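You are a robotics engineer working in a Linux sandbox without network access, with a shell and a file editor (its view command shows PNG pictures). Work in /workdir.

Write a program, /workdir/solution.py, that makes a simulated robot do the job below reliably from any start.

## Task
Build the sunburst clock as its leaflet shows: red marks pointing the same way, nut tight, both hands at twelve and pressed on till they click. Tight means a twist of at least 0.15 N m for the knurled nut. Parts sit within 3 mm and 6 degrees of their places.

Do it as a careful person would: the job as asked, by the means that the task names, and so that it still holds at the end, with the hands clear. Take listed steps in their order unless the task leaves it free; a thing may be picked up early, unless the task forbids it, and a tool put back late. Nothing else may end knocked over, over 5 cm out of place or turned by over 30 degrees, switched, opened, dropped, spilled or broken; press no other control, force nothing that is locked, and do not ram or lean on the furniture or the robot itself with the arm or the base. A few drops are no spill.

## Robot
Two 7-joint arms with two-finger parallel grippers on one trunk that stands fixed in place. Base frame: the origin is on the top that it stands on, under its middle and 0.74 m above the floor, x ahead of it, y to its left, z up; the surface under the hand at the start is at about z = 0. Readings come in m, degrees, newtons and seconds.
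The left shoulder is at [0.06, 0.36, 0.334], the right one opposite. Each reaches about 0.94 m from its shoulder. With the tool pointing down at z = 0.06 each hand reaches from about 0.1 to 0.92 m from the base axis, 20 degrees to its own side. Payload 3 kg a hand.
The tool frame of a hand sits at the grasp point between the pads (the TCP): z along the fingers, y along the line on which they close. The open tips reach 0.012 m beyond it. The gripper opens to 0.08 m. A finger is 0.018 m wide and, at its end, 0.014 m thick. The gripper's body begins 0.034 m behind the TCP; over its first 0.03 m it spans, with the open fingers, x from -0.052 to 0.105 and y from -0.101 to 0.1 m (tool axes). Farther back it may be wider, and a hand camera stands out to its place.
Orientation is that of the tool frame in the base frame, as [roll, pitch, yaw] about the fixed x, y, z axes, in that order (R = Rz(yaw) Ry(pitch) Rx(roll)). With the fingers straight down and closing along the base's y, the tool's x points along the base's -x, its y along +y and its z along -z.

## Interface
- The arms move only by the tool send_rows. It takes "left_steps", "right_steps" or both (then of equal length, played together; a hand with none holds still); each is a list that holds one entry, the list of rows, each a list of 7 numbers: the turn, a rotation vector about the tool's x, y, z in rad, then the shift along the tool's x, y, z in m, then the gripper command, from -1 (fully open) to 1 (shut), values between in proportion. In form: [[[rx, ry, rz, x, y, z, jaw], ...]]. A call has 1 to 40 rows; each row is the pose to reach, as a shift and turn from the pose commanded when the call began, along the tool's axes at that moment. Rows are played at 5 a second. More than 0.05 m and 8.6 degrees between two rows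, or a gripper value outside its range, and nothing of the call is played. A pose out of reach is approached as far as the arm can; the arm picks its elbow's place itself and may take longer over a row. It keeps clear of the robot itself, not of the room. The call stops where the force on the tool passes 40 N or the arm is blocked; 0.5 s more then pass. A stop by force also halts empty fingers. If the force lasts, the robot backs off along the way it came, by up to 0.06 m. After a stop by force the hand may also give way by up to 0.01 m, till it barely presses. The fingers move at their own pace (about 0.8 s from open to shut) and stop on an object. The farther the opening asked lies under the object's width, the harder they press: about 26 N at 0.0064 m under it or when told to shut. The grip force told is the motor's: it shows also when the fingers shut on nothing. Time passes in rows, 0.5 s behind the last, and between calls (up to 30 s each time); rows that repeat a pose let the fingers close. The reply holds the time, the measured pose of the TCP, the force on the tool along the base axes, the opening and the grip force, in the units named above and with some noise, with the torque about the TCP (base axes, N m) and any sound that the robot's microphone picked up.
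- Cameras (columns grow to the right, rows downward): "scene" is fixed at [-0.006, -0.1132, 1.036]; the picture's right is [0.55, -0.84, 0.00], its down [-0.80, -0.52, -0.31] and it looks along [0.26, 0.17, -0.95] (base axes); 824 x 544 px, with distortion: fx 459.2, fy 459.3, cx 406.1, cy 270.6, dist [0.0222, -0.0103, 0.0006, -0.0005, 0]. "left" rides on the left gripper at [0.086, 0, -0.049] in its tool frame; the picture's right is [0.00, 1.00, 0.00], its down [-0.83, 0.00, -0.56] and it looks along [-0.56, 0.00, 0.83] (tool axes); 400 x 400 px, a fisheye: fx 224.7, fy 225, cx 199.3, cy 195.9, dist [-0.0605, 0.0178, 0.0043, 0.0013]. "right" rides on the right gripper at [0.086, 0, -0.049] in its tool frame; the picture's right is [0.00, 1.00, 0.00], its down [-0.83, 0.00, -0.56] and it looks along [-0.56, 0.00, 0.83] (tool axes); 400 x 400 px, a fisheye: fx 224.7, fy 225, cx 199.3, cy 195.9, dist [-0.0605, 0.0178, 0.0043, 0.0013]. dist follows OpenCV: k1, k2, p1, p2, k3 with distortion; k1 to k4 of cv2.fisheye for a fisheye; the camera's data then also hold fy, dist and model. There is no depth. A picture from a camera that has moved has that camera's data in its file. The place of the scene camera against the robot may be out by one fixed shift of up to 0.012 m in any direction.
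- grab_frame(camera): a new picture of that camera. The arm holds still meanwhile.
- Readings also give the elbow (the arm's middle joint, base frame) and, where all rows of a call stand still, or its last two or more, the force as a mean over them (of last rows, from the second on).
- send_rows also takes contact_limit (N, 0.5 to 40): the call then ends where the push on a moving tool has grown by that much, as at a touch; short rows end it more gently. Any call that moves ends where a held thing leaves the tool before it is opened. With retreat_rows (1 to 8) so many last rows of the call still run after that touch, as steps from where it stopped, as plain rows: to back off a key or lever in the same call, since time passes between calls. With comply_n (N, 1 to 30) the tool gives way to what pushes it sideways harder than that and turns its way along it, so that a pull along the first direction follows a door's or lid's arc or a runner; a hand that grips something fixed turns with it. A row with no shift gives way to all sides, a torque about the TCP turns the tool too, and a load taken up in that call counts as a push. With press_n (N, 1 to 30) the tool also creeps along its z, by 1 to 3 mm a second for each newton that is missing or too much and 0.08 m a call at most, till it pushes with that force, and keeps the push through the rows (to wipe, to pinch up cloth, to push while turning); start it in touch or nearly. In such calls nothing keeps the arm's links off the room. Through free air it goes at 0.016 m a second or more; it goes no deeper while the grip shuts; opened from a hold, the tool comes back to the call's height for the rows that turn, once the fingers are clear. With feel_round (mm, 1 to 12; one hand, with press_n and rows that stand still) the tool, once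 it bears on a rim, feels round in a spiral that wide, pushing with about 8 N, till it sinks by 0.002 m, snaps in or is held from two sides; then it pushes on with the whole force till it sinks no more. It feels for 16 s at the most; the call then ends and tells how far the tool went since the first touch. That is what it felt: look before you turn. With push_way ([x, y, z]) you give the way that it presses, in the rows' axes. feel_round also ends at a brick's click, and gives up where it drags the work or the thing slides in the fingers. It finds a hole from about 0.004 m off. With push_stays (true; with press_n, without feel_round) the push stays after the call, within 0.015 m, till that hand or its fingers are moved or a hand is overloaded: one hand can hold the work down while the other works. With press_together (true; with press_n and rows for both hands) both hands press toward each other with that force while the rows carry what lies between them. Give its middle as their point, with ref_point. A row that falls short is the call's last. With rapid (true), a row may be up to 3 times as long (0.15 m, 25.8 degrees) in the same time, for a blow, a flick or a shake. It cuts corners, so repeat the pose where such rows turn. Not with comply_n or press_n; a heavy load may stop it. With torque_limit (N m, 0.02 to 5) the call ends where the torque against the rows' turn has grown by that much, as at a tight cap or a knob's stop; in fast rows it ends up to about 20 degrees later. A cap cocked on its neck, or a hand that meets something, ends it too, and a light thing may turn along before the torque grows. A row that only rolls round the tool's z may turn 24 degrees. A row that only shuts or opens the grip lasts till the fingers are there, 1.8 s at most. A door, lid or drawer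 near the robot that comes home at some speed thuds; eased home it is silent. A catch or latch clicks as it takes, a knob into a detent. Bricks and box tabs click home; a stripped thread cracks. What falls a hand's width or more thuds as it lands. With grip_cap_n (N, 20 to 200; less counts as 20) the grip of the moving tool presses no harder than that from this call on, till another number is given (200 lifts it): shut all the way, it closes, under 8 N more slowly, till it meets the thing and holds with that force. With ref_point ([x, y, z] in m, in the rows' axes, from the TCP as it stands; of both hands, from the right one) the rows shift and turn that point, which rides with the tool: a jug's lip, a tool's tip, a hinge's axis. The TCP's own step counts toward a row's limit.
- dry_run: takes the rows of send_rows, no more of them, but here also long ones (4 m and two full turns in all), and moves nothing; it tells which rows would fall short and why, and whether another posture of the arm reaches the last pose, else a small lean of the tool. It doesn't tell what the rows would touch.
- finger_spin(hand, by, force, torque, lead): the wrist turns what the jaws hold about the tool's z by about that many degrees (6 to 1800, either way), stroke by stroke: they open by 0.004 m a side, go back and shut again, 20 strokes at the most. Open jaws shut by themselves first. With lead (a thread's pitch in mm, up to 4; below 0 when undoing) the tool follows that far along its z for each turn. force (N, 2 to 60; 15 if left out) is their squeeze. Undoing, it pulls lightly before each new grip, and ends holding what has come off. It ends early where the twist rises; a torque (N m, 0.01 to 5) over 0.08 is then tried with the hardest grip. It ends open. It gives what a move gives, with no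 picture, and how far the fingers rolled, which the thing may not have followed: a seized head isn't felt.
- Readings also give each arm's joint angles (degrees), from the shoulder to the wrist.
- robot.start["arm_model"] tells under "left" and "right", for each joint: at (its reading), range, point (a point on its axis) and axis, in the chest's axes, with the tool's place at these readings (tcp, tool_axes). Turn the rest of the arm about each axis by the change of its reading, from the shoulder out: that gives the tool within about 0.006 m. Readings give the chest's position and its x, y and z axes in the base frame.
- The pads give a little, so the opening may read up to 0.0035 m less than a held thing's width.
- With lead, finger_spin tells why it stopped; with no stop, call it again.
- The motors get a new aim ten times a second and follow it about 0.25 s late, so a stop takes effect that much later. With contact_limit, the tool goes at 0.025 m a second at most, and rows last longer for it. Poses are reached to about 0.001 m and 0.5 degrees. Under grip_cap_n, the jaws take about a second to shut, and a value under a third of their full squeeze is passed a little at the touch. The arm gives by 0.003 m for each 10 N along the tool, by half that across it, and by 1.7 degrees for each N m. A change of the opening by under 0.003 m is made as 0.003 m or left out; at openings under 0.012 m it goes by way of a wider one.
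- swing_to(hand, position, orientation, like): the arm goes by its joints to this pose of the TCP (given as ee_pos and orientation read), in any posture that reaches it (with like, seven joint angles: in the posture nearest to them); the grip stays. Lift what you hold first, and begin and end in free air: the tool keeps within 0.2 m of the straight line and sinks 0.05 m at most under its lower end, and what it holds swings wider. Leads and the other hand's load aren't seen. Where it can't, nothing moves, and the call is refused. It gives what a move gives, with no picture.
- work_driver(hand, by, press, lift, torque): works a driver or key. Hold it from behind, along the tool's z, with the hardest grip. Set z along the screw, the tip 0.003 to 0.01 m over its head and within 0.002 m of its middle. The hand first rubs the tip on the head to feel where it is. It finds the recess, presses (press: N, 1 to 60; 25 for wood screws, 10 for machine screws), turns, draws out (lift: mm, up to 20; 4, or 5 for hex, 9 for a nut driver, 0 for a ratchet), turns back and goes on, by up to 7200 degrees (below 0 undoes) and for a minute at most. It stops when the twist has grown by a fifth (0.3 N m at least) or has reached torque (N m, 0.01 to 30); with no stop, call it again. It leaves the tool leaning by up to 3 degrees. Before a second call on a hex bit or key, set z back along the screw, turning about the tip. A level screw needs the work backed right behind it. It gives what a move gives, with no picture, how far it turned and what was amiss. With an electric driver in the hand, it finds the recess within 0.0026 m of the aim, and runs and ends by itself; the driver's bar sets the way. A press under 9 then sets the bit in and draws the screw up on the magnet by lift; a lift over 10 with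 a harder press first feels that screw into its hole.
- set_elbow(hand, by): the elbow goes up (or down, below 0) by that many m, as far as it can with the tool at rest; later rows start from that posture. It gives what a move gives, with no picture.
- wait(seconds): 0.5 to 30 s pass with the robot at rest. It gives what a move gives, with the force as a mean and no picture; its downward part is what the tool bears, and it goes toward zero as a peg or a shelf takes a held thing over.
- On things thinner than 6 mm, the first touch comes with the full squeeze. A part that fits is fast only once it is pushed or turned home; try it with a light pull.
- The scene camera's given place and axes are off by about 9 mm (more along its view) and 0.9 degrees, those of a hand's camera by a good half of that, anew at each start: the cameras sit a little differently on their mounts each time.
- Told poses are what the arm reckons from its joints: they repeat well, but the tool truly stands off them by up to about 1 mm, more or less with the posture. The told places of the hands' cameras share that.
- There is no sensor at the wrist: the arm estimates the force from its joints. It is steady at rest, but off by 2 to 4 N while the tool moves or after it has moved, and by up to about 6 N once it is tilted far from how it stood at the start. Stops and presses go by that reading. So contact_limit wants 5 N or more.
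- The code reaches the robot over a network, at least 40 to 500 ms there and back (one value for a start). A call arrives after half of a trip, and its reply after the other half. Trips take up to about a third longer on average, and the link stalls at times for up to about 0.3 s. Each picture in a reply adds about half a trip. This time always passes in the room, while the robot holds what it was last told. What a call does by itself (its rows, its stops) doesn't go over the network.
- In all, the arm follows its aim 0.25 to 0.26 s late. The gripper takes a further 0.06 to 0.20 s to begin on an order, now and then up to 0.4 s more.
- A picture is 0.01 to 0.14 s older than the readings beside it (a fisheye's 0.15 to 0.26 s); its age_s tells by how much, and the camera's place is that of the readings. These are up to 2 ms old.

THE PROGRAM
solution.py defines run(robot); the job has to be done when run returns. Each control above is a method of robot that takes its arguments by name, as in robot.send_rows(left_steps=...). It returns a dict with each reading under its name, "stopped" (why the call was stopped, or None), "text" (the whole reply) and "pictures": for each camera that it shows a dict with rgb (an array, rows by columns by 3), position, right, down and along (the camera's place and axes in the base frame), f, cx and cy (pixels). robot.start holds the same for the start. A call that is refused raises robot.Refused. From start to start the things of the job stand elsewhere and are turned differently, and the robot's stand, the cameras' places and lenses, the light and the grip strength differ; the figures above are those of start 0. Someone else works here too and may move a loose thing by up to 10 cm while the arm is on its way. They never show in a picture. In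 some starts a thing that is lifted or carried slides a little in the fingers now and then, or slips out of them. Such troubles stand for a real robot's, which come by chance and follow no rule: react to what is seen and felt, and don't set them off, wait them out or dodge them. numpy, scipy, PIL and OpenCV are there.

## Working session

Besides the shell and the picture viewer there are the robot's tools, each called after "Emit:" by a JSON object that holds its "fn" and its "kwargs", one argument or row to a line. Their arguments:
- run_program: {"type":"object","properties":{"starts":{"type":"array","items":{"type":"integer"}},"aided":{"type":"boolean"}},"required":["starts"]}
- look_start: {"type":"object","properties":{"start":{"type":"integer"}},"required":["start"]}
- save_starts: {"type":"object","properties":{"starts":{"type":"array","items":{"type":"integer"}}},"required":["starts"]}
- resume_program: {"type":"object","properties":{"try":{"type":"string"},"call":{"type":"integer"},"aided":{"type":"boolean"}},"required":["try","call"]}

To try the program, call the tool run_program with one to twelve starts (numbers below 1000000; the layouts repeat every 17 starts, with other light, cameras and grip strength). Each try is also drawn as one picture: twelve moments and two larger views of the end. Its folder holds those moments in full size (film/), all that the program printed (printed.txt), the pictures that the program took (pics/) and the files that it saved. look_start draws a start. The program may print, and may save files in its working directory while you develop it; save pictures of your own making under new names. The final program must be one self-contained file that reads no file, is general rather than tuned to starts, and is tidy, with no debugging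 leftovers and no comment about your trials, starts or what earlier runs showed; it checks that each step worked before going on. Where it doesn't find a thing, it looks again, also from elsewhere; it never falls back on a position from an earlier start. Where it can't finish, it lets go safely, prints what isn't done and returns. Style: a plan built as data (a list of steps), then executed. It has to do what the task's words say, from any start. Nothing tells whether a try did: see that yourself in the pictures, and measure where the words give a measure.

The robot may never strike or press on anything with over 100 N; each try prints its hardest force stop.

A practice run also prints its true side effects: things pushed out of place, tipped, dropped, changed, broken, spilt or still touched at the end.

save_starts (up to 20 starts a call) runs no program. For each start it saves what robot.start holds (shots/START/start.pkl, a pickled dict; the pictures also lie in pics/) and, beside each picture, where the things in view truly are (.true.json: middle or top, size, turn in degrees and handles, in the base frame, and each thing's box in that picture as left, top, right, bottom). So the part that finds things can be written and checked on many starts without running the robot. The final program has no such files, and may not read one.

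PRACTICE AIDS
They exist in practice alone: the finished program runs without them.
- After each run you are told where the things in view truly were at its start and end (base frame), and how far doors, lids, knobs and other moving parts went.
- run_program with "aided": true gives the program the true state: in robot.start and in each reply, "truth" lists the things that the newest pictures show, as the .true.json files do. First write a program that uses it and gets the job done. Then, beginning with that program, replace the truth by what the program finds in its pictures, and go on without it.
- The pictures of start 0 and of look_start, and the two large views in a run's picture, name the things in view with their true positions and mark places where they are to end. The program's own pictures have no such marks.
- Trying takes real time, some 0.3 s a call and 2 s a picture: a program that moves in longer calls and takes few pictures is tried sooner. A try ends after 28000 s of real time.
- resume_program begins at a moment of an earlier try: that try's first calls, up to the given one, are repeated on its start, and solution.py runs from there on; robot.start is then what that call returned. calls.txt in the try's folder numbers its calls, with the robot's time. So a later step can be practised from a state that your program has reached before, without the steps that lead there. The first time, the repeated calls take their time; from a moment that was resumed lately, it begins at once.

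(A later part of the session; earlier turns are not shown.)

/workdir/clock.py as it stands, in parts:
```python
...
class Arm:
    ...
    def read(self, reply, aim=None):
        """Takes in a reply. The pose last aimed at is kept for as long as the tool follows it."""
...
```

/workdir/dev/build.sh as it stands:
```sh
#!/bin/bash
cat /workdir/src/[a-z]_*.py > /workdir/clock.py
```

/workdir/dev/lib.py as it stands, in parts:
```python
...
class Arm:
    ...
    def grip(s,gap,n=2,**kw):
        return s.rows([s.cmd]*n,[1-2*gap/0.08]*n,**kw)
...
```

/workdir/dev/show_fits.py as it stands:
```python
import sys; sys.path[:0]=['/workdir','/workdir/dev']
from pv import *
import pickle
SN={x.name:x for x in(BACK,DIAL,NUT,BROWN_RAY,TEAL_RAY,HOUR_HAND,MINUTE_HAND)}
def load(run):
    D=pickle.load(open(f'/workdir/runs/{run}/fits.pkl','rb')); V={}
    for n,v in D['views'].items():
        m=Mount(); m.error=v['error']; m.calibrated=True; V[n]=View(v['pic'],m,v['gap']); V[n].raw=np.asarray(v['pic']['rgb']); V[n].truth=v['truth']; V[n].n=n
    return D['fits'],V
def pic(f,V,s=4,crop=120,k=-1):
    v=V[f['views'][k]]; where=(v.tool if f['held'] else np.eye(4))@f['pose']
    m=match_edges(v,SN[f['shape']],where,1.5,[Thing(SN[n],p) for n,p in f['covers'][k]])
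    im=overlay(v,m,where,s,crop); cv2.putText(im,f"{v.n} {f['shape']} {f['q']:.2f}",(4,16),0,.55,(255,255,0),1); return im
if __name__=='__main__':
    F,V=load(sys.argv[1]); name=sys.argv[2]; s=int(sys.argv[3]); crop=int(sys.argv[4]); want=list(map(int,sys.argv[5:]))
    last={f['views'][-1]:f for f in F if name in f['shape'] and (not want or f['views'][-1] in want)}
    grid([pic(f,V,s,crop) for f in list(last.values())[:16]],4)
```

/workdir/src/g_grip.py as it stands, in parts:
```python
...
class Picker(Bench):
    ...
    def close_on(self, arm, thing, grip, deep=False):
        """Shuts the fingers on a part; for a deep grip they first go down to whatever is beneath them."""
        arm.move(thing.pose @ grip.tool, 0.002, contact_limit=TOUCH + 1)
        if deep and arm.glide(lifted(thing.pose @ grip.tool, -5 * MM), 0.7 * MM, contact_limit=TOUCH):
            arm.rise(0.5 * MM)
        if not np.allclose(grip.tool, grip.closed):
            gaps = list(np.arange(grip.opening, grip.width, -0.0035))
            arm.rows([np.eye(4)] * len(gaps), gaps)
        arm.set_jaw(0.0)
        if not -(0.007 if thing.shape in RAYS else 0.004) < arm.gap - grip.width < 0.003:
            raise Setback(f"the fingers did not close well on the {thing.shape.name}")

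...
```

```bash
cd /workdir; cat src/h_job.py src/i_plan.py
```

```text
# ---------------------------------------------------------------- building the clock

PIN_TOP, SHAFT_TOP, DIAL_FACE, HUB_HEIGHT = 0.025, 0.056, 0.029, 0.009
NUT_OPENING, HUB_OPENING, BESIDE_SHAFT = 0.036, 0.023, 0.0055
NUT_GRIP_HEIGHT = DIAL_FACE + 0.003 + TIP
STROKE, THREAD_PITCH = 60.0, 1.2 * MM
# Twists in N m: enough if the fingers slip at it, and where the turning ends if they do not.
TIGHT, FIRM = 0.16, 0.26
NEARLY_SEATED = 1.5 * MM
BALL_REACH = 0.1328
BALL_GRIPS = [grip_at((*spun((BALL_REACH, 0), angle), 0.001), angle + yaw, tilt, 0.0136, 0.011)
              for angle, (yaw, tilt) in product(range(30, 360, 60), ((180, -8), (180, -15), (0, 35), (0, 45)))]
# A hand rests so far above its place till it is pressed, with these forces in turn.
CATCH, PRESSES = 1.3 * MM, (18, 24, 30)
# Where a part is tried on its pins or shaft: mm along and across the camera's line of sight.
TRIALS = [(0, 0), (0.8, 0), (-0.8, 0), (0, 0.8), (0, -0.8), (1.7, 0), (-1.7, 0), (2.7, 0), (-2.7, 0)]
# The ways in which a part may have slid in the fingers, in the tool's frame.
SLIDES = [np.eye(4), *(shift(x, 0, z) for x, z in product((-0.005, 0, 0.005), (-0.004, 0.004))),
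          *(shift(z=0.008) @ turn(axis, angle) @ shift(z=-0.008)
            for axis, angle in product("yz", (-32, -24, -16, -8, 8, 16, 24, 32)))]


def along_thread(tool, angle):
    return tool @ turn("z", angle) @ shift(z=THREAD_PITCH * angle / 360)


@contextmanager
def reported():
    try:
        yield
    except Setback as setback:
        print(f"While recovering: {setback}")


class Job(Picker):
    """The steps of the plan."""

    def in_the_way(self, shape):
        """What may hide a part near the clock: a ray lies behind the shaft, a hand blends with the other one."""
        things = [Thing(BACK, self.back)] if shape in RAYS else [
            thing for thing in self.clock(self.back) if thing.shape in HANDS and thing.shape is not shape]
        return lambda view, where: things

    def see_held(self, arm, view, pushed):
        """Brings the pose of the part in the fingers up to date; a push can only have slid it upward."""
        def fit_held(guess, spread, reach):
            return fit(shape, [view], guess, spread, reach, self.in_the_way(shape), lambda view: view.tool)

        self.check_hold(arm)
        shape, before = arm.held.shape, arm.held.pose
        spread = leeway(1, 0.3, 1, 2)
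        if shape in SMALL:
            spread = leeway(0.1, 1, 2, 2) if pushed else leeway(1, 0.05, 0.5, 2)
        held = fit_held(before, spread, 8 if pushed else 4)
        if held.quality < 0.6 or apart(held.pose, before) > 1.2 * MM:
            slid = best_of(fit_held(slide @ before, leeway(2, 2, 3, 4), 8) for slide in SLIDES)
            held = slid if slid.quality > held.quality + 0.08 else held
        if held.quality < 0.45:
            raise Setback(f"the {shape.name} has shifted in the fingers")
        if shape is NUT:
            held.pose = held.pose @ turn("z", -heading(inv(before) @ held.pose))
        arm.held = view.held = held

    def see_both(self, arm, pushed=False):
        """Looks at the held part and at the back; False if the back has moved too far to go straight on."""
        view, before = arm.look(), self.back
        self.see_held(arm, view, pushed)
        return self.see_back(arm, view) and apart(before, self.back) < 0.012

    def goal(self, arm, place, above=0.0):
        """The tool pose that has the held part so far above its place."""
        return self.back @ lifted(place, above) @ inv(arm.held.pose)

    def height_over(self, arm, place):
        return (inv(self.back @ place) @ arm.tool @ arm.held.pose)[2, 3]

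    def carry_over(self, arm, place):
        """Brings the held part above its place, wherever the back now lies."""
        for _ in range(4):
            posture = self.posture_over(arm, self.goal(arm, place), arm.posture, arm.gap)[1]
            if posture is None:
                self.set_down(arm)
                raise Setback("the part has to be taken another way round")
            arm.swing(posture)
            if self.see_both(arm) and arm.at(raised(self.goal(arm, place), arm.gap), 0.012):
                return
        raise Setback("the clock back does not stay in place")

    def lower(self, arm, place):
        """Lowers the held part over its pins or shaft, trying a little aside where it catches."""
        def look(pushed):
            if not self.see_both(arm, pushed):
                raise Setback("the clock back moved as the part came")

        def seated():
            self.check_hold(arm)
            return self.height_over(arm, place) < (1.2 * MM if arm.held.shape is NUT else 2 * MM)

        entry = height = (PIN_TOP if arm.held.shape in RAYS else SHAFT_TOP) - place[2, 3]
        arm.move(self.goal(arm, place, entry + 0.004), 0.005, contact_limit=TOUCH + 2)
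        look(False)
        carried = arm.held
        for trial, options in [*product(TRIALS, [{}]), ((0, 0), {"feel_round": 3.0})]:
            aside = shift(*spun(trial, heading(arm.tool)) * MM)
            arm.centre(aside @ self.goal(arm, place, height + 0.002))
            arm.glide(aside @ self.goal(arm, place, -MM), MM, contact_limit=TOUCH)
            caught = not seated()
            if caught:
                arm.press(8, [np.eye(4)] * 12, **options)
                arm.ease()
            if caught or arm.held.shape in HANDS:
                arm.held = carried
                look(True)
            if seated():
                return
            height = self.height_over(arm, place)
            arm.rise(0.002)
        raise Setback(f"the {arm.held.shape.name} does not go down to its place")

    def seen_on_clock(self, part, view):
        """The pose on the back at which a part is seen, or None. A loose hand may point any way, and droops."""
        def support(thing):
            return (2 * thing.quality - 1) * len(thing.matches[0].found)

        shape, is_hand = part.shape, part.shape in HANDS
        droop = 3.0 if is_hand else 1.5
        seen = max((fit(shape, [view], self.back @ part.pose @ turn("z", angle), leeway(2, 1.5, droop, 3), 4,
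                        self.in_the_way(shape)) for angle in range(0, 360, 5 if is_hand else 360)), key=support)
        off = inv(self.back @ part.pose) @ seen.pose
        if seen.quality < 0.5 or norm(off[:2, 3]) > 0.0025 or off[2, 3] > 0.003 or lean(off) > 2.4 * droop:
            return None
        if is_hand:
            # Seen from the side, its droop would pass for a turn.
            _, aside, above = carry(inv(seen.pose), view.camera[:3, 3])
            blade = share_found(seen, shape.edges.points[:, 1, 0] > 0.008)
            return part.pose @ turn("z", heading(off)) if (blade or 0) > 0.6 and abs(aside) < 0.4 * above else None
        return part.pose if shape is NUT or abs(heading(off)) < 5 else None

    def sight_last(self, arm):
        """Looks, from up to three sides, for the part that was mounted last; False if it is not at its place."""
        part = self.mounted[-1]
        for view in chain([arm.look()], islice(self.views_of(arm, carry(self.back, part.pose[:3, 3]), 0.17), 2)):
            where = self.seen_on_clock(part, view) if self.see_back(arm, view) else None
            if where is not None:
                part.pose = where
                return True
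        return False

    def check_placed(self, arm):
        if not self.sight_last(arm):
            part = self.mounted.pop()
            self.last_seen[part.shape] = self.back @ part.pose
            raise Setback(f"the {part.shape.name} is not at its place")

    def lay(self, step):
        """Lays a part on the back, over its pins or shaft."""
        arm = self.pick(step.shape, step.place)
        self.carry_over(arm, step.place)
        self.lower(arm, step.place)
        self.let_go(arm)
        self.mounted.append(Thing(step.shape, step.place))
        self.check_placed(arm)

    def on_axis(self, height, yaw):
        return shift(*carry(self.back, (0, 0, height))) @ downward(yaw)

    def stand_for(self, arm, height, stroke):
        """Cost, yaw and posture over the clock's axis, with room to go down to a height and roll by a stroke."""
        top, options = self.clock(self.back)[-1], []
        for angle in range(-180, 180, 15):
            yaw = heading(top.pose) + angle
            start = self.on_axis(height, yaw)
            tools = [start @ turn("z", stroke), start, lifted(start)]
            cost, posture = self.room.best_posture(arm.side, tools, arm.posture, NUT_OPENING)
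            blade_hidden = 3 * np.sin(np.radians(angle)) ** 2 if top.shape in HANDS else 0.0
            options.append((cost + blade_hidden + self.misgiving(arm, start), yaw, posture))
        return min(options, key=lambda option: option[:2])

    def check_back(self, arm):
        before = self.back
        if not self.see_back(arm, arm.look()) or apart(before, self.back) > 0.012:
            raise Setback("the clock back moved as the hand came")

    def stand_on_axis(self, arm, height, gap, stroke):
        """Brings a hand over the clock's axis, a little above a height; returns its yaw."""
        _, yaw, posture = self.stand_for(arm, height, stroke)
        if posture is None:
            raise Setback("the clock is out of reach")
        self.barred.append((arm.side, self.on_axis(height, yaw)))
        arm.set_jaw(gap)
        arm.swing(posture)
        self.check_back(arm)
        arm.move(self.on_axis(height + 0.016, yaw), 0.005, contact_limit=TOUCH + 2)
        return yaw

    def choose_ball(self):
        """The arm, grip and posture for holding the clock that leave the other arm most room at the nut."""
        best = Choice(np.inf, Thing(BACK, self.back), None, None, None, PARKED[0])
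        for arm, grip in product(self.arms.values(), BALL_GRIPS):
            tool = self.back @ grip.tool
            with self.room.supposing(self.other(arm).side, PARKED[0]):
                cost, posture = self.posture_over(arm, tool, arm.posture, grip.opening)
            cost += self.misgiving(arm, tool)
            if cost + 1 < best.cost and self.has_room(best.thing, grip):
                with self.room.supposing(arm.side, followed(arm.side, posture, tool)):
                    cost += self.stand_for(self.other(arm), NUT_GRIP_HEIGHT, STROKE)[0]
                if cost < best.cost:
                    best = best._replace(cost=cost, arm=arm, grip=grip, posture=posture)
        if best.arm is None:
            raise Setback("the clock is out of reach")
        return best

    def steady_clock(self):
        """Takes hold of one of the clock's balls, so that it cannot turn with the nut; returns that arm."""
        _, _, arm, grip, posture, parked = self.choose_ball()
        self.barred.append((arm.side, self.back @ grip.tool))
        self.other(arm).park(parked)
        arm.set_jaw(grip.opening)
        arm.swing(posture)
        self.check_back(arm)
        arm.move(raised(self.back @ grip.tool, grip.opening, 0.026), 0.005, contact_limit=TOUCH + 2)
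        self.close_on(arm, Thing(BACK, self.back), grip)
        return arm

    def nut_height(self, arm):
        """How high the nut's underside is over the dial's face."""
        view = arm.look()
        back = self.fit_back([view], self.back, leeway(2, 1, 0.3, 1), 6)
        if not is_back(back, True) or apart(back.pose, self.back) > 0.004:
            raise Setback("the clock back moved under the hand")
        seen = best_of(fit(NUT, [view], back.pose @ shift(z=DIAL_FACE + z * MM), leeway(0.2, 1.5, 0.1, 1), 3)
                       for z in (1, 4, 7))
        if seen.quality < 0.45:
            raise Setback("the nut is not seen on its thread")
        height = (inv(back.pose) @ seen.pose)[2, 3]
        self.mounted[-1].pose = shift(z=height)
        return height - DIAL_FACE

    def screw(self, arm, start, angle):
        """Rolls the hand to an angle of the stroke, and holds it there for the force to be read."""
        goal = along_thread(start, angle)
        stopped = arm.rows([inv(arm.aim) @ stop for stop in between(arm.aim, goal, 0.01, 22.0) + [goal] * 3])
        if stopped:
            raise Setback(f"the hand was stopped at the nut ({stopped})")

    def run_down(self, arm, start, strokes):
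        """Turns the loose nut by up to four strokes."""
        stroke = [inv(arm.aim) @ along_thread(start, STROKE * third / 3) for third in (0, 1, 2, 3, 3, 3, 2, 1, 0, 0)]
        if arm.rows(stroke * strokes, ([0.0] * 5 + [NUT_OPENING] * 5) * strokes, torque_limit=0.45):
            arm.set_jaw(NUT_OPENING)
            self.screw(arm, start, 0)

    def wring(self, arm, start):
        """One stroke in small steps, till the twist is firm; returns the greatest twist."""
        holder = self.other(arm)

        def twist_at(angle):
            self.screw(arm, start, angle)
            return np.cross(arm.reply[holder.side + "_mean force"], holder.tool[:3, 3] - self.back[:3, 3])[2]

        idle, angle, greatest = twist_at(0), 0, 0.0
        arm.set_jaw(0.0)
        if abs(arm.gap - 0.025) > 0.003 or arm.reply[holder.side + "_finger_gap"] < 0.009:
            raise Setback("the fingers did not close well on the nut and the clock")
        while angle < STROKE and greatest < FIRM:
            angle = min(angle + (15 if greatest < 0.06 else 5), STROKE)
            greatest = max(greatest, twist_at(angle) - idle)
        arm.set_jaw(NUT_OPENING)
        self.screw(arm, start, 0)
        return greatest

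    def tighten(self, step):
        """One hand holds the clock; the other runs the nut down its thread and turns it tight."""
        holder = self.steady_clock()
        arm = self.other(holder)
        start = self.on_axis(NUT_GRIP_HEIGHT, self.stand_on_axis(arm, NUT_GRIP_HEIGHT, NUT_OPENING, STROKE))
        arm.move(start, 0.002, contact_limit=TOUCH + 1)
        twists = [0.0, 0.0]
        for _ in range(30):
            height = self.nut_height(arm)
            if height > NEARLY_SEATED:
                self.run_down(arm, start, min(1 + int((height - NEARLY_SEATED) / THREAD_PITCH * 360 / STROKE), 4))
            elif twists[-1] >= FIRM or sorted(twists)[-2] >= TIGHT:
                arm.withdraw()
                return self.let_go(holder)
            else:
                twists.append(self.wring(arm, start))
        raise Setback("the nut does not get tight")

    def stand_over_hub(self, height, gap, stroke):
        """Brings the better placed hand over the clock's axis; returns its arm and yaw."""
        def cost(arm):
            with self.room.supposing(self.other(arm).side, PARKED[0]):
                return self.stand_for(arm, height, stroke)[0] + (arm.posture[0] < -35)

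        arm = min(self.arms.values(), key=cost)
        self.other(arm).park()
        return arm, self.stand_on_axis(arm, height, gap, stroke)

    def turn_to_twelve(self, hand):
        """Turns a hand that sits loose on its shaft."""
        height = hand.pose[2, 3] + 0.003 + TIP
        arm, yaw = self.stand_over_hub(height, HUB_OPENING, np.clip(heading(hand.pose), -STROKE, STROKE))
        arm.move(self.on_axis(height, yaw), 0.002, contact_limit=TOUCH + 1)
        arm.centre(self.on_axis(height, yaw))
        arm.set_jaw(0.0)
        gripped = self.seen_on_clock(hand, arm.look())
        error = np.clip(heading(hand.pose if gripped is None else gripped), -STROKE, STROKE)
        arm.glide(self.on_axis(height, yaw - error), torque_limit=0.3)
        self.let_go(arm)
        self.check_placed(arm)

    def click_home(self, hand, place):
        """Presses a hub down with the fingertips, close beside the shaft, till it clicks."""
        home = place[2, 3] + HUB_HEIGHT + TIP
        arm, yaw = self.stand_over_hub(home, BESIDE_SHAFT, 0.0)
        arm.centre(self.on_axis(home + 0.011, yaw))
        arm.glide(self.on_axis(home - MM, yaw), MM, contact_limit=TOUCH)
        for force in PRESSES:
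            if not arm.clicked:
                arm.press(force, [np.eye(4)] * 6)
        arm.clicked |= abs((inv(self.back) @ arm.tool)[2, 3] - home) < 0.5 * MM
        arm.ease()
        arm.withdraw()
        if not arm.clicked:
            self.check_placed(arm)
            raise Setback("it did not click")
        hand.pose = level(hand.pose, place[2, 3])
        self.sight_last(arm)

    def press_on(self, step):
        """Sets a hand on its shaft, sees that it points at twelve, and presses it till it clicks."""
        if self.mounted[-1].shape is not step.shape:
            self.lay(step._replace(place=lifted(step.place, CATCH)))
        hand = self.mounted[-1]
        if not any(arm.clicked for arm in self.arms.values()):
            for _ in range(3):
                if abs(heading(hand.pose)) > 2.5:
                    self.turn_to_twelve(hand)
            if abs(heading(hand.pose)) > 4:
                raise Setback("it does not stay at twelve")
            self.click_home(hand, step.place)
        if abs(heading(hand.pose)) > 6:
            raise Setback("it is fast, but not at twelve")

    def stand_clear(self, step):
        """Parks the arms. What one still holds is first laid on whatever is beneath it."""
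        for arm in self.arms.values():
            if arm.held is not None:
                arm.glide(lifted(arm.aim, -arm.aim[2, 3]), 0.004, contact_limit=TOUCH)
                self.let_go(arm)
            arm.withdraw()
            arm.park()

    def recover(self):
        """After a setback: puts down what is held and brings the hands up, empty."""
        for arm in self.arms.values():
            with reported():
                self.check_hold(arm)
            with reported():
                if arm.held is None and arm.jaw == 0:
                    arm.ease()
                    arm.set_jaw(arm.gap + 0.006)
                arm.withdraw()
                if arm.held is not None:
                    elsewhere = arm.held.shape in RAYS or apart(self.taken_from, self.back) < 0.17
                    self.set_down(arm, [] if elsewhere else [self.taken_from])

    def carry_out(self, step):
        """Tries a step till it has worked; False if it does not."""
        self.barred = []
        for arm in self.arms.values():
            arm.clicked = False
        for attempt in range(ATTEMPTS):
            try:
                step.action(self, step)
                return True
            except Setback as setback:
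                print(f"{step.name}: {setback}")
                self.recover()
            if attempt % 3 == 2:
                for thing in [thing for thing in self.loose if thing.shape is step.shape]:
                    self.forget(thing)
        return False


# ---------------------------------------------------------------- the plan

Step = namedtuple("Step", "name action shape place", defaults=(None, None))
ATTEMPTS = 8


def ray_step(shape, hour):
    return Step(f"{shape.name} at {hour}", Job.lay, shape, turn("z", -30 * hour) @ shift(0.088, 0, 0.018))


STAND_CLEAR = Step("hands clear", Job.stand_clear)
PLAN = [
    Step("parts found", Job.survey),
    *(ray_step(BROWN_RAY, hour) for hour in (12, 4, 8)),
    *(ray_step(TEAL_RAY, hour) for hour in (2, 6, 10)),
    Step("dial on, red marks the same way", Job.lay, DIAL, shift(z=0.026)),
    Step("nut on its thread", Job.lay, NUT, shift(z=0.0363)),
    Step("nut tight", Job.tighten),
    Step("hour hand at twelve", Job.press_on, HOUR_HAND, shift(z=0.039)),
    Step("minute hand at twelve", Job.press_on, MINUTE_HAND, shift(z=0.048)),
    STAND_CLEAR,
]


def run(robot):
    job = Job(robot)
    for number, step in enumerate(PLAN):
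        if not job.carry_out(step):
            job.carry_out(STAND_CLEAR)
            print("Not done:", "; ".join(left.name for left in PLAN[number:]))
            return
    print("The clock is built.")
```

```bash
cd /workdir; cat dev/skew.py dev/spy.py dev/drop.py dev/t29.py; cat runs/053_start5/printed.txt | head -60
```

```text
import sys; sys.path[:0]=['/workdir','/workdir/dev']
import spy, clock as C, numpy as np, cv2
from clock import *
def run(robot,state,x,yaw,tilt,skew,side='left',deep=5,pics=False):
    s=spy.install(robot); j=C.Job(s); spy.restore(j,state)
    t=min([t for t in j.loose if t.shape is BROWN_RAY],key=lambda t:t.pose[0,3])
    g=grip_at((x,0,0),yaw,tilt,ray_width(t.shape,x),.0055,skew=skew)
    arm=j.arms[side]; j.other(arm).park()
    c,p=j.posture_over(arm,t.pose@g.tool,arm.posture,g.opening); print('cost',c,p)
    print(j.approach(Choice(c,t,arm,g,p,PARKED[0])) is not None)
    ims=[]
    def show(tag):
        v=arm.look(); u=[u for u in s.truth if 'brown' in u['name'] and u['centre'][1]>.25]
        ims.append(np.asarray(v.pic['rgb'])[130:330,100:300])
        print(tag,'gap',arm.gap,'z',round(arm.tool[2,3]*1e3,1),'F',arm.force,[(k['centre'],k['yaw'],k['tilt']) for k in u])
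    arm.move(t.pose@g.tool,.002,contact_limit=7)
    if deep and arm.glide(lifted(t.pose@g.tool,-deep*MM),.7*MM,contact_limit=6): arm.rise(.5*MM); print('touched')
    show('down')
    gaps=list(np.arange(g.opening,g.width-.009,-.003))
    if pics:
        for gap in gaps[1:]: arm.set_jaw(gap); show('step')
    else: arm.rows([np.eye(4)]*len(gaps),gaps); arm.jaw=gaps[-1]; show('steps')
    arm.set_jaw(0.); show('shut')
    arm.glide(raised(arm.aim,g.opening),.015); show('up')
    while len(ims)%4: ims.append(ims[0]*0)
    cv2.imwrite('seq.png',cv2.resize(np.vstack([np.hstack(ims[i:i+4]) for i in range(0,len(ims),4)])[...,::-1],None,fx=1.6,fy=1.6))
    print('width',g.width)
"""dev instrumentation: logs fits and replies to log.txt, keeps pictures with truth, stores state per step"""
import sys,time,pickle,traceback; sys.path[:0]=['/workdir','/workdir/dev']
import clock as C, numpy as np
np.set_printoptions(precision=2,suppress=True,linewidth=200)
SC=np.array([1e3]*3+[57.3]*3)
SH={x.name:x for x in(C.BACK,C.DIAL,C.NUT,C.BROWN_RAY,C.TEAL_RAY,C.HOUR_HAND,C.MINUTE_HAND,C.LEAFLET)}
LOG=None
def log(*a):
    global LOG
    LOG=LOG or open('log.txt','w'); print(*a,file=LOG,flush=True)
class Spy:
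    def __init__(s,robot):
        s._r=robot; s.start=robot.start; s.Refused=robot.Refused; s.n=0; s.truth=robot.start.get('truth'); s.fits=[]; s.views={}; s.t=0
    def __getattr__(s,name):
        f=getattr(s._r,name)
        def call(**kw):
            s.n+=1
            try: r=f(**kw)
            except s.Refused as e: log(f' #{s.n} {name} REFUSED {e}'); raise
            if name=='grab_frame': s.truth=r.get('truth')
            else:
                side=kw.get('hand') or ('left' if 'left_steps' in kw else 'right'); s.t=r['t']
                opt={k:v for k,v in kw.items() if k not in('hand','left_steps','right_steps','position','orientation','like','push_way')}
                extra=[l[:110] for l in r['text'].split('\n') if not l.startswith(('left','right','chest','t:','stops so far','head pan'))]
                who=sys._getframe(1)
                while who.f_code.co_name in('rows','glide','move','rise','press','set_jaw','swing','hop','centre'): last=who.f_code.co_name; who=who.f_back
                if opt or extra or r['stopped']: log(f" #{s.n} {who.f_code.co_name} {side[0]} {opt} z={r[side+'_ee_pos'][2]*1e3:.1f} F={r[side+'_force']} T={r[side+'_ft_torque'][2]} gap={r[side+'_finger_gap']}/{r[side+'_grip_force']} {extra or ''}")
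            return r
        return call
def wrapm(cls,name,after):
    f=getattr(cls,name)
    def g(self,*a,**k):
        r=f(self,*a,**k); after(self,r,*a); return r
    setattr(cls,name,g)
def install(robot):
    spy=Spy(robot); fit0=C.fit; V0=C.View.__init__
    def init(self,picture,*a,**k):
        V0(self,picture,*a,**k); self.pic=picture; self.n=spy.n; self.truth=spy.truth
    C.View.__init__=init
    def fit(shape,views,guess,spread,reach=4.,covers=lambda v,w:(),carrier=None):
        t=fit0(shape,views,guess,spread,reach,covers,carrier or (lambda v:np.eye(4)))
        who=sys._getframe(1)
        while who.f_code.co_name in('fit_back','<genexpr>','<listcomp>','best_of'): who=who.f_back
        if views[0].mount.calibrated and (who.f_code.co_name not in('candidates','seen_on_clock','refit_propped') or t.quality>(.45 if who.f_code.co_name=='candidates' else .65)):
            log(f"   fit#{views[-1].n} {who.f_code.co_name} {shape.name} q={t.quality:.2f} n={sum(len(m.found) for m in t.matches)} d={C.untwist(C.inv(guess)@t.pose)*SC} at={t.pose[:3,3]*1e3}")
            spy.fits.append(dict(who=who.f_code.co_name,shape=shape.name,held=carrier is not None,guess=guess,pose=t.pose,q=t.quality,spread=spread,reach=reach,views=[v.n for v in views],covers=[[(c.shape.name,c.pose) for c in covers(v,t.pose)] for v in views]))
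        for v in views: spy.views[v.n]=dict(pic=v.pic,gap=v.gap,error=v.mount.error,truth=v.truth)
        return t
    C.fit=fit
    wrapm(C.Picker,'choose',lambda j,r,*a: log('choice',r and (r.arm.side,f'cost {r.cost:.1f} drawback {r.grip.drawback:.1f} yaw {C.heading(r.grip.tool):.0f} tilt {180-C.lean(r.grip.tool):.0f} x {r.grip.tool[0,3]*1e3:.0f} open {r.grip.opening*1e3:.0f} parked {r.parked[0]}',r.posture.round(),r.thing.pose[:3,3]*1e3)))
    wrapm(C.Job,'wring',lambda j,r,*a: log('   wring',round(r,3)))
    wrapm(C.Job,'choose_ball',lambda j,r,*a: log('ball',r.arm.side,round(r.cost,1),round(180-C.lean(r.grip.tool)),r.posture.round()))
    wrapm(C.Job,'height_over',lambda j,r,arm,place: log('   offset',C.untwist(C.inv(j.back@place)@arm.tool@arm.held.pose)*SC))
    wrapm(C.Job,'seen_on_clock',lambda j,r,part,view: log('   on clock',part.shape.name,None if r is None else round(C.heading(r),1),[(t['name'][:9],t['centre'],t['yaw'],t['tilt']) for t in spy.truth or [] if part.shape in C.HANDS and ('hand' in t['name'] or 'back' in t['name'])]))
    wrapm(C.Job,'nut_height',lambda j,r,*a: log('   nut height',round(r*1e3,2),[(t['yaw'],t['foot_top_z'][0]) for t in spy.truth or [] if t['name'] in('knurled nut','clock back')]))
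    spy.save=lambda: pickle.dump(dict(fits=spy.fits,views=spy.views),open('fits.pkl','wb'))
    return spy
def restore(job,path):
    s=pickle.load(open(path,'rb'))
    job.set_back(s['back']); job.loose=[C.Thing(SH[n],p) for n,p in s['loose']]; job.mounted=[C.Thing(SH[n],p) for n,p in s['mounted']]
    job.room.leaflet=s['leaflet']; job.room.clutter=s['clutter']; job.kit_places=s.get('kit',[t.pose[:2,3] for t in job.loose]); job.ray_places=s.get('rays',[])
    for k,a in job.arms.items(): a.mount.error,a.offsets,a.jaw=s['err'][k]; a.mount.calibrated=True; a.read(a.reply)
def store(job,spy,path='state.pkl'):
    pickle.dump(dict(back=job.back,loose=[(t.shape.name,t.pose) for t in job.loose],mounted=[(t.shape.name,t.pose) for t in job.mounted],leaflet=job.room.leaflet,clutter=job.room.clutter,kit=job.kit_places,rays=job.ray_places,err={s:(a.mount.error,a.offsets,a.jaw) for s,a in job.arms.items()},n=spy.n),open(path,'wb'))
def run(robot,state=None,first=0,last=99,prepare=None):
    spy=install(robot); job=C.Job(spy); t0=time.time()
    try:
        if state: restore(job,state)
        if prepare: prepare(job)
        for k,step in list(enumerate(C.PLAN))[first:last+1]:
            log(f'== {k} {step.name} call {spy.n} t={spy.t} real={time.time()-t0:.0f}')
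            if not job.carry_out(step): print('GAVE UP at',step.name); job.carry_out(C.STAND_CLEAR); break
            store(job,spy,f'state{k}.pkl')
        else: print('done',round(time.time()-t0),'s')
    except Exception: traceback.print_exc(file=sys.stdout)
    log(f'== end call {spy.n} t={spy.t} real={time.time()-t0:.0f}'); spy.save()
"""dev only: lets parts fall on purpose, to exercise the recovery"""
import sys; sys.path[:0]=['/workdir','/workdir/dev']
import spy, clock as C, numpy as np
def install(job,seed,share=0.6,modes=(0,1,2)):
    rng=np.random.default_rng(seed); done=set(); orig=C.Job.carry_over
    def carry_over(self,arm,place):
        key=len(self.mounted)
        if key not in done:
            done.add(key); mode=rng.choice(modes); f=rng.uniform(.15,.85)
            if rng.random()<share:
                posture=self.posture_over(arm,self.goal(arm,place),arm.posture,arm.gap)[1]
                if mode==2 and posture is not None: arm.swing(posture)
                if mode==1 and posture is not None:
                    route=arm.route(posture)
                    if route:
                        pts=np.vstack([np.linspace(a,b,20) for a,b in zip([arm.posture,*route],route)])
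                        try: arm.swing(pts[int(f*len(pts))])
                        except C.Setback: pass
                name=arm.held.shape.name; at=(arm.tool@arm.held.pose)[:3,3]*1e3
                arm.set_jaw(arm.gap+0.006); arm.set_jaw(0.0)
                spy.log('DROP',key+1,name,'mode',mode,at.round())
                raise C.Setback(f'DROP mode {mode}')
        orig(self,arm,place)
    C.Job.carry_over=carry_over
    look=C.Bench.seek_near
    def seek_near(self,shape,place):
        r=look(self,shape,place); key=shape.name.split()[-2 if ' ' in shape.name else 0]
        t=self.loose[-1] if r else None
        spy.log('   seek_near',shape.name,(place*1e3).round(),r and (t.pose[:3,3]*1e3).round(1),r and (round(C.heading(t.pose)),round(C.lean(t.pose))),
                [(u['centre'],u['yaw'],u['tilt']) for u in self.arms['left'].robot.truth or [] if key in u['name']])
        return r
    C.Bench.seek_near=seek_near
def run(robot,**k):
    seed=int(abs(robot.start['right_ee_pos'][0]*1e4+robot.start['left_ee_pos'][1]*1e7))
    spy.run(robot,prepare=lambda job: install(job,seed,**k))
import sys; sys.path[:0]=['/workdir','/workdir/dev']
from show_fits import *
import spy
def mk(path):
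    j=Job.__new__(Job); j.room=Room(); s=pickle.load(open(path,'rb'))
    j.back=j.room.clock=s['back']; j.loose=[Thing(SN[n],p) for n,p in s['loose']]; j.mounted=[Thing(SN[n],p) for n,p in s['mounted']]
    j.room.leaflet=s['leaflet']; j.room.clutter=s['clutter']; j.kit_places=s['kit']; j.ray_places=s['rays']; j.barred=[]; j.misses=[]; j.last_seen={}
    j.room.postures={k:PARKED[0] for k in SIDES}
    class A:
        def __init__(a,side): a.side=side; a.posture=PARKED[0]; a.held=None
    j.arms={k:A(k) for k in SIDES}
    return j
if __name__=='__main__':
    j=mk(f'/workdir/runs/{sys.argv[1]}/state{sys.argv[2]}.pkl')
    t=min([t for t in j.loose if t.shape is BROWN_RAY],key=lambda t:t.pose[0,3]); print(t.pose[:3,3],heading(t.pose))
    for x,yaw,tilt in product((-.04,-.032,-.025,-.015,0,.012,.022,.035,.045),(0,180),(0,-10,-20,-30,15,30,38,45,52)):
        out=[]
        for skew in (0,12,-12,22,-22,30,-30,38,-38,45,-45):
            g=grip_at((x,0,0),yaw,tilt,ray_width(t.shape,x),.0055,skew=skew); tool=t.pose@g.tool
            if not hand_fits(tool,g.opening): continue
            best=[]
            for arm in j.arms.values():
                c=np.inf
                for P in PARKED:
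                    with j.room.supposing(j.other(arm).side,P): c=min(c,j.posture_over(arm,tool,PARKED[0],g.opening)[0])
                    if c<np.inf: break
                if c<np.inf: best.append(f'{arm.side[0]}{c:.0f}')
            if best: out.append(f"s{skew}:{'/'.join(best)}{'' if j.has_room(t,g) else '(X)'}")
        if out: print(x,yaw,tilt,out,flush=True)
long brown ray at 12: DROP mode 1
While recovering: the long brown ray slipped out of the fingers
long brown ray at 8: the fingers did not close well on the long brown ray
long brown ray at 8: the long brown ray is out of reach
long brown ray at 8: the long brown ray is out of reach
long brown ray at 8: the long brown ray is out of reach
long brown ray at 8: the long brown ray is out of reach
long brown ray at 8: no long brown ray was found
long brown ray at 8: no long brown ray was found
long brown ray at 8: the long brown ray is out of reach
GAVE UP at long brown ray at 8
```

```bash
cd /workdir; python - <<'E'
p='src/g_grip.py'; s=open(p).read()
s=s.replace("""            gaps = list(np.arange(grip.opening, grip.width, -0.0035))
""","""            gaps = list(np.arange(grip.opening, max(grip.width - 0.009, 0.008), -0.0031))
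""")
open(p,'w').write(s)
E
bash dev/build.sh; grep -l REFUSED runs/*/log.txt | tail -20; ls runs | tail -30; grep -c REFUSED runs/05*/log.txt runs/04*/log.txt
```

```text
runs/048_start18/log.txt
runs/048_start21/log.txt
runs/049_start23/log.txt
runs/049_start26/log.txt
runs/049_start27/log.txt
runs/049_start29/log.txt
runs/050_start27/log.txt
runs/050_start33/log.txt
runs/050_start35/log.txt
runs/050_start37/log.txt
runs/050_start38/log.txt
runs/051_start39/log.txt
runs/051_start40/log.txt
runs/051_start43/log.txt
runs/051_start44/log.txt
runs/051_start46/log.txt
runs/053_start18/log.txt
runs/053_start22/log.txt
runs/053_start39/log.txt
runs/053_start46/log.txt
049_start32
050_start25
050_start27
050_start30
050_start31
050_start33
050_start34
050_start35
050_start36
050_start37
050_start38
051_start39
051_start40
051_start41
051_start42
051_start43
051_start44
051_start45
051_start46
051_start47
051_start48
052_start39
053_start18
053_start22
053_start39
053_start43
053_start46
053_start5
054_start5
055_start5
runs/050_start25/log.txt:0
runs/050_start27/log.txt:3
runs/050_start30/log.txt:0
runs/050_start31/log.txt:0
runs/050_start33/log.txt:1
runs/050_start34/log.txt:0
runs/050_start35/log.txt:5
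runs/050_start36/log.txt:0
runs/050_start37/log.txt:1
runs/050_start38/log.txt:1
runs/051_start39/log.txt:1
runs/051_start40/log.txt:5
runs/051_start41/log.txt:0
runs/051_start42/log.txt:0
runs/051_start43/log.txt:1
runs/051_start44/log.txt:3
runs/051_start45/log.txt:0
runs/051_start46/log.txt:3
runs/051_start47/log.txt:0
runs/051_start48/log.txt:0
runs/052_start39/log.txt:0
runs/053_start18/log.txt:8
runs/053_start22/log.txt:35
runs/053_start39/log.txt:49
runs/053_start43/log.txt:0
runs/053_start46/log.txt:3
runs/053_start5/log.txt:0
runs/054_start5/log.txt:0
runs/055_start5/log.txt:0
runs/042_start17/log.txt:1
runs/042_start18/log.txt:0
runs/048_start18/log.txt:3
runs/048_start21/log.txt:1
runs/048_start23/log.txt:0
runs/048_start28/log.txt:0
runs/049_start23/log.txt:2
runs/049_start24/log.txt:0
runs/049_start26/log.txt:7
runs/049_start27/log.txt:1
runs/049_start29/log.txt:3
runs/049_start32/log.txt:0
```

```bash
cd /workdir; grep -h REFUSED runs/05*/log.txt runs/04*/log.txt | sed 's/^ #[0-9]* //' | sed 's/[0-9.]\+/N/g' | sort | uniq -c | sort -rn | head; grep -n -B3 -A1 REFUSED runs/053_start22/log.txt | cut -c1-230 | head -120
```

```text
    136 swing_to REFUSED it found no way there; nothing moved
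      1 send_rows REFUSED N is not a number from N to N
55-   fit#98 take long brown ray q=0.85 n=180 d=[ 0.04  0.06 -0.08 -0.03  0.15 -0.1 ] at=[296.3  333.36   9.91]
56- #99 close_on l {'contact_limit': 7.0} z=24.0 F=[0.0, -0.7, 1.1] T=-0.01 gap=0.0322/0.2 
57-   fit#102 take long brown ray q=0.89 n=83 d=[-0.02  0.81  0.11  0.03 -0.12  0.13] at=[295.5  333.45  10.03]
58: #107 swing_to REFUSED it found no way there; nothing moved
59-   fit#113 fit_held long brown ray q=0.95 n=83 d=[-0.2   0.01  0.07  0.17  0.06 -0.02] at=[ 0.03  0.13 13.88]
--
217-   fit#307 take short teal ray q=0.98 n=152 d=[-0.1  -0.04  0.07  0.02  0.03 -0.07] at=[341.09 325.35  10.04]
218- #308 close_on l {'contact_limit': 7.0} z=24.5 F=[-0.1, -1.3, -0.2] T=-0.01 gap=0.0319/0.0 
219-   fit#311 take short teal ray q=0.92 n=71 d=[-0.05  0.18  0.09  0.03 -0.1   0.11] at=[340.91 325.33  10.14]
220: #314 swing_to REFUSED it found no way there; nothing moved
221: #316 swing_to REFUSED it found no way there; nothing moved
222-   fit#322 fit_held short teal ray q=0.97 n=71 d=[ 0.07 -0.   -0.03  0.03 -0.1   0.1 ] at=[ 0.23  0.3  14.29]
--
233-== 6 short teal ray at 10 call 331 t=479.0 real=558
234-choice None
235-choice ('right', 'cost 11.7 drawback 5.3 yaw 168 tilt 0 x 22 open 31 parked 45.0', array([ 58.,  57.,  24.,  73., -25.,  56.,  19.]), array([249.92, 340.28,   9.57]))
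236: #339 swing_to REFUSED it found no way there; nothing moved
237: #341 swing_to REFUSED it found no way there; nothing moved
238: #343 swing_to REFUSED it found no way there; nothing moved
239: #345 swing_to REFUSED it found no way there; nothing moved
240: #347 swing_to REFUSED it found no way there; nothing moved
241: #349 swing_to REFUSED it found no way there; nothing moved
242: #351 swing_to REFUSED it found no way there; nothing moved
243: #353 swing_to REFUSED it found no way there; nothing moved
244: #355 swing_to REFUSED it found no way there; nothing moved
245: #357 swing_to REFUSED it found no way there; nothing moved
246: #359 swing_to REFUSED it found no way there; nothing moved
247: #361 swing_to REFUSED it found no way there; nothing moved
248: #363 swing_to REFUSED it found no way there; nothing moved
249: #365 swing_to REFUSED it found no way there; nothing moved
250: #367 swing_to REFUSED it found no way there; nothing moved
251: #369 swing_to REFUSED it found no way there; nothing moved
252-choice None
253-choice ('right', 'cost 13.6 drawback 10.9 yaw 12 tilt 30 x -41 open 30 parked -50.0', array([  47.,   39.,   22.,  120.,  -29.,   -3., -181.]), array([249.92, 340.28,   9.57]))
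254: #371 swing_to REFUSED it found no way there; nothing moved
255: #372 swing_to REFUSED it found no way there; nothing moved
256: #373 swing_to REFUSED it found no way there; nothing moved
257: #375 swing_to REFUSED it found no way there; nothing moved
258: #376 swing_to REFUSED it found no way there; nothing moved
259: #377 swing_to REFUSED it found no way there; nothing moved
260: #379 swing_to REFUSED it found no way there; nothing moved
261: #380 swing_to REFUSED it found no way there; nothing moved
262: #381 swing_to REFUSED it found no way there; nothing moved
263: #382 swing_to REFUSED it found no way there; nothing moved
264: #383 swing_to REFUSED it found no way there; nothing moved
265: #384 swing_to REFUSED it found no way there; nothing moved
266: #385 swing_to REFUSED it found no way there; nothing moved
267: #386 swing_to REFUSED it found no way there; nothing moved
268: #387 swing_to REFUSED it found no way there; nothing moved
269: #388 swing_to REFUSED it found no way there; nothing moved
270-choice None
```

```bash
cd /workdir; sed -n 268,300p runs/053_start22/log.txt | cut -c1-200; sed -n 328,400p runs/053_start22/calls.txt | cut -c1-330
```

```text
 #387 swing_to REFUSED it found no way there; nothing moved
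 #388 swing_to REFUSED it found no way there; nothing moved
choice None
choice ('left', 'cost 14.3 drawback 11.5 yaw 12 tilt 45 x -26 open 34 parked -50.0', array([ 29.,   1.,  19., 165., -34.,  56., -10.]), array([249.92, 340.28,   9.57]))
   fit#396 recognise short teal ray q=0.99 n=76 d=[-0.32  2.09 -0.38 -0.01 -0.11  0.02] at=[247.81 340.33   9.19]
   fit#396 recognise short teal ray q=0.99 n=76 d=[ 0.2  -0.86 -0.37 -0.01 -0.1  -0.17] at=[247.8  340.32   9.19]
   fit#396 recognise short teal ray q=0.32 n=76 d=[ 0.71 -0.17 -0.3   0.   -0.07  1.47] at=[245.13 324.6    9.27]
 #397 approach l {'contact_limit': 8.0} z=41.4 F=[-0.9, -0.4, 0.2] T=-0.09 gap=0.0353/0.0 
   fit#399 approach short teal ray q=1.00 n=76 d=[-0.52 -0.13  0.43  0.02  0.06  0.18] at=[247.84 339.8    9.61]
 #400 close_on l {'contact_limit': 7.0} z=25.9 F=[-0.5, -2.2, -0.9] T=0.0 gap=0.0353/0.1 
 #401 close_on l {'contact_limit': 6.0} z=24.9 F=[-0.3, -1.9, -0.1] T=0.03 gap=0.0353/0.0 ['stopped in row 5 (left hand): the force on the tool changed by as much as was asked; the commanded pose now 
   fit#406 recognise short teal ray q=0.23 n=62 d=[ 3.42  0.73 -0.36  0.01 -0.01  1.68] at=[241.88 343.74   9.27]
   fit#406 recognise short teal ray q=0.94 n=69 d=[ 0.02  0.15  0.41  0.02 -0.05  0.05] at=[242.56 352.36  10.02]
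   fit#406 recognise short teal ray q=0.21 n=70 d=[2.43 0.78 0.55 0.   0.01 2.13] at=[243.56 336.43  10.16]
 #410 set_down l {'contact_limit': 8.0} z=29.0 F=[-0.6, -3.5, 0.5] T=-0.02 gap=0.0194/35.4 
 #411 set_down l {'contact_limit': 6.0} z=25.0 F=[-0.7, -3.9, 4.0] T=0.02 gap=0.0194/35.0 
choice ('left', 'cost 1.4 drawback 0.0 yaw 180 tilt 0 x 0 open 32 parked -50.0', array([ 16.,   5.,  -8., 160.,   3.,  15.,  89.]), array([435.39, 313.57,  10.85]))
   fit#419 recognise short teal ray q=1.00 n=76 d=[-0.07  0.9  -0.98  0.06  0.05 -0.17] at=[434.48 313.6    9.86]
   fit#419 recognise short teal ray q=1.00 n=76 d=[-0.08  0.9  -0.96  0.06  0.06  0.9 ] at=[434.48 313.6    9.88]
   fit#419 recognise short teal ray q=0.25 n=76 d=[-0.2  -0.77 -0.07 -0.01 -0.04  0.51] at=[433.14 298.83  10.77]
 #420 approach l {'contact_limit': 8.0} z=39.5 F=[-2.0, -1.0, 1.3] T=-0.02 gap=0.0324/0.1 
   fit#422 approach short teal ray q=1.00 n=76 d=[-0.38 -0.06  0.33 -0.06  0.11  0.11] at=[434.5  313.21  10.19]
   fit#422 take short teal ray q=0.99 n=152 d=[ 0.16  0.03 -0.14 -0.02  0.05 -0.03] at=[434.49 313.38  10.05]
 #423 close_on l {'contact_limit': 7.0} z=24.0 F=[0.0, -1.0, 2.0] T=-0.01 gap=0.0324/0.1 
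   fit#426 take short teal ray q=0.97 n=70 d=[ 0.11 -0.41 -0.   -0.01 -0.03 -0.17] at=[434.9  313.44  10.05]
DROP 6 short teal ray mode 1 [440. 271.  70.]
   fit#438 candidates short teal ray q=0.47 n=152 d=[ 1.2   1.66  0.81 -0.02 -0.08 -0.78] at=[455.22 269.5    0.81]
   fit#438 candidates short teal ray q=0.63 n=152 d=[ 1.24 -0.54 -1.53  0.06 -0.06 -0.14] at=[455.09 268.35   8.47]
   fit#438 refit_propped short teal ray q=0.97 n=152 d=[ 0.54  2.6  -5.8  29.46 -2.45  0.41] at=[453.21 270.21   5.66]
   fit#438 refit_propped short teal ray q=0.72 n=152 d=[ 1.09  0.44 -5.26  3.21 -9.33  0.17] at=[454.92 268.88   6.11]
   fit#438 refit_propped short teal ray q=0.71 n=152 d=[  2.13   0.44  -4.93   3.1  -21.01   0.48] at=[454.9  268.85   6.11]
   fit#438 refit_propped short teal ray q=0.68 n=152 d=[ 0.44  0.96 -5.39  7.19 -1.19 -0.26] at=[455.16 268.82   6.  ]
   fit#438 refit_propped short teal ray q=0.97 n=152 d=[-0.28  2.6  -5.81 29.43  5.34 -1.64] at=[453.21 270.21   5.68]
328 479.1 s grab_frame
329 482.1 s swing_to
330 484.8 s swing_to
331 486.8 s swing_to
332 488.3 s send_rows
333 490.7 s swing_to
334 492.2 s swing_to
335 494.6 s swing_to
336 495.9 s swing_to
337 497.3 s swing_to
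338 498.4 s swing_to
339 499.6 s swing_to
340 501.6 s swing_to
341 502.6 s swing_to
342 503.6 s swing_to
343 504.9 s swing_to
344 506.8 s swing_to
345 507.8 s swing_to
346 509.6 s swing_to
347 511.0 s swing_to
348 512.1 s swing_to
349 513.2 s swing_to
350 514.2 s swing_to
351 518.9 s swing_to
352 521.0 s swing_to
353 522.5 s swing_to
354 528.6 s swing_to
355 530.4 s swing_to
356 532.4 s swing_to
357 533.7 s send_rows
358 536.0 s swing_to
359 538.3 s swing_to
360 539.1 s send_rows
361 539.3 s grab_frame
362 542.8 s send_rows
363 543.6 s send_rows
364 543.8 s grab_frame
365 546.7 s send_rows
366 548.4 s send_rows
367 549.2 s send_rows
368 550.6 s send_rows
369 552.1 s send_rows
370 552.9 s send_rows
371 553.1 s grab_frame
372 555.1 s send_rows
373 556.3 s swing_to
374 557.6 s swing_to
375 560.6 s send_rows
376 562.2 s send_rows
377 563.7 s send_rows
378 565.3 s send_rows
379 566.6 s send_rows
380 567.6 s swing_to
381 571.2 s swing_to
382 572.3 s swing_to
383 573.1 s send_rows
384 573.3 s grab_frame
385 576.1 s send_rows
386 577.0 s send_rows
387 577.1 s grab_frame
388 579.5 s send_rows
389 581.1 s send_rows
390 582.0 s send_rows
391 582.1 s grab_frame
392 583.6 s send_rows
393 584.6 s swing_to
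394 586.0 s send_rows
395 587.7 s send_rows
396 588.5 s send_rows
397 590.0 s send_rows
398 592.6 s swing_to
399 593.5 s send_rows
400 593.6 s grab_frame
```

```bash
cd /workdir; grep -n -B3 -A1 REFUSED runs/053_start39/log.txt | grep -v '#[0-9]* swing_to REF' | cut -c1-230 | head -60; cat runs/053_start39/printed.txt
```

```text
164-== 6 short teal ray at 10 call 235 t=363.9 real=466
165-choice None
166-choice ('right', 'cost 10.5 drawback 5.3 yaw 168 tilt 0 x 22 open 31 parked 45.0', array([ 58.,  57.,  25.,  73., -25.,  56.,  19.]), array([250.86, 339.75,   9.97]))
183-choice None
184-choice ('right', 'cost 12.9 drawback 9.9 yaw -168 tilt 20 x -41 open 30 parked -50.0', array([ 55.,  37.,  17., 114., -11.,  12., -14.]), array([250.86, 339.75,   9.97]))
201-choice None
202-choice ('right', 'cost 13.5 drawback 10.9 yaw 12 tilt 30 x -41 open 30 parked -50.0', array([  47.,   39.,   22.,  120.,  -30.,   -3., -181.]), array([250.86, 339.75,   9.97]))
219-   fit#314 candidates short teal ray q=0.84 n=152 d=[-0.11  0.7   0.97  0.01  0.1   0.08] at=[250.16 339.76   0.97]
--
232-   fit#332 recognise short teal ray q=0.70 n=57 d=[-0.39 -0.92  0.71 -0.01  0.1  -2.35] at=[242.85 341.46  10.6 ]
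233-   fit#332 recognise short teal ray q=0.91 n=56 d=[ 0.27  0.31  0.92 -0.01  0.09  1.45] at=[243.12 340.59  10.81]
234-   fit#332 recognise short teal ray q=0.38 n=47 d=[-0.67  0.06  0.79  0.    0.06 -0.51] at=[253.71 339.67  10.69]
236- #340 set_down l {'contact_limit': 8.0} z=25.0 F=[-0.4, 0.8, 1.7] T=0.08 gap=0.0202/27.3 
short teal ray at 10: the right arm found no free way
short teal ray at 10: the left arm found no free way
short teal ray at 10: the left arm found no free way
hour hand at twelve: DROP mode 2
While recovering: the hour hand slipped out of the fingers
done 1352 s
```

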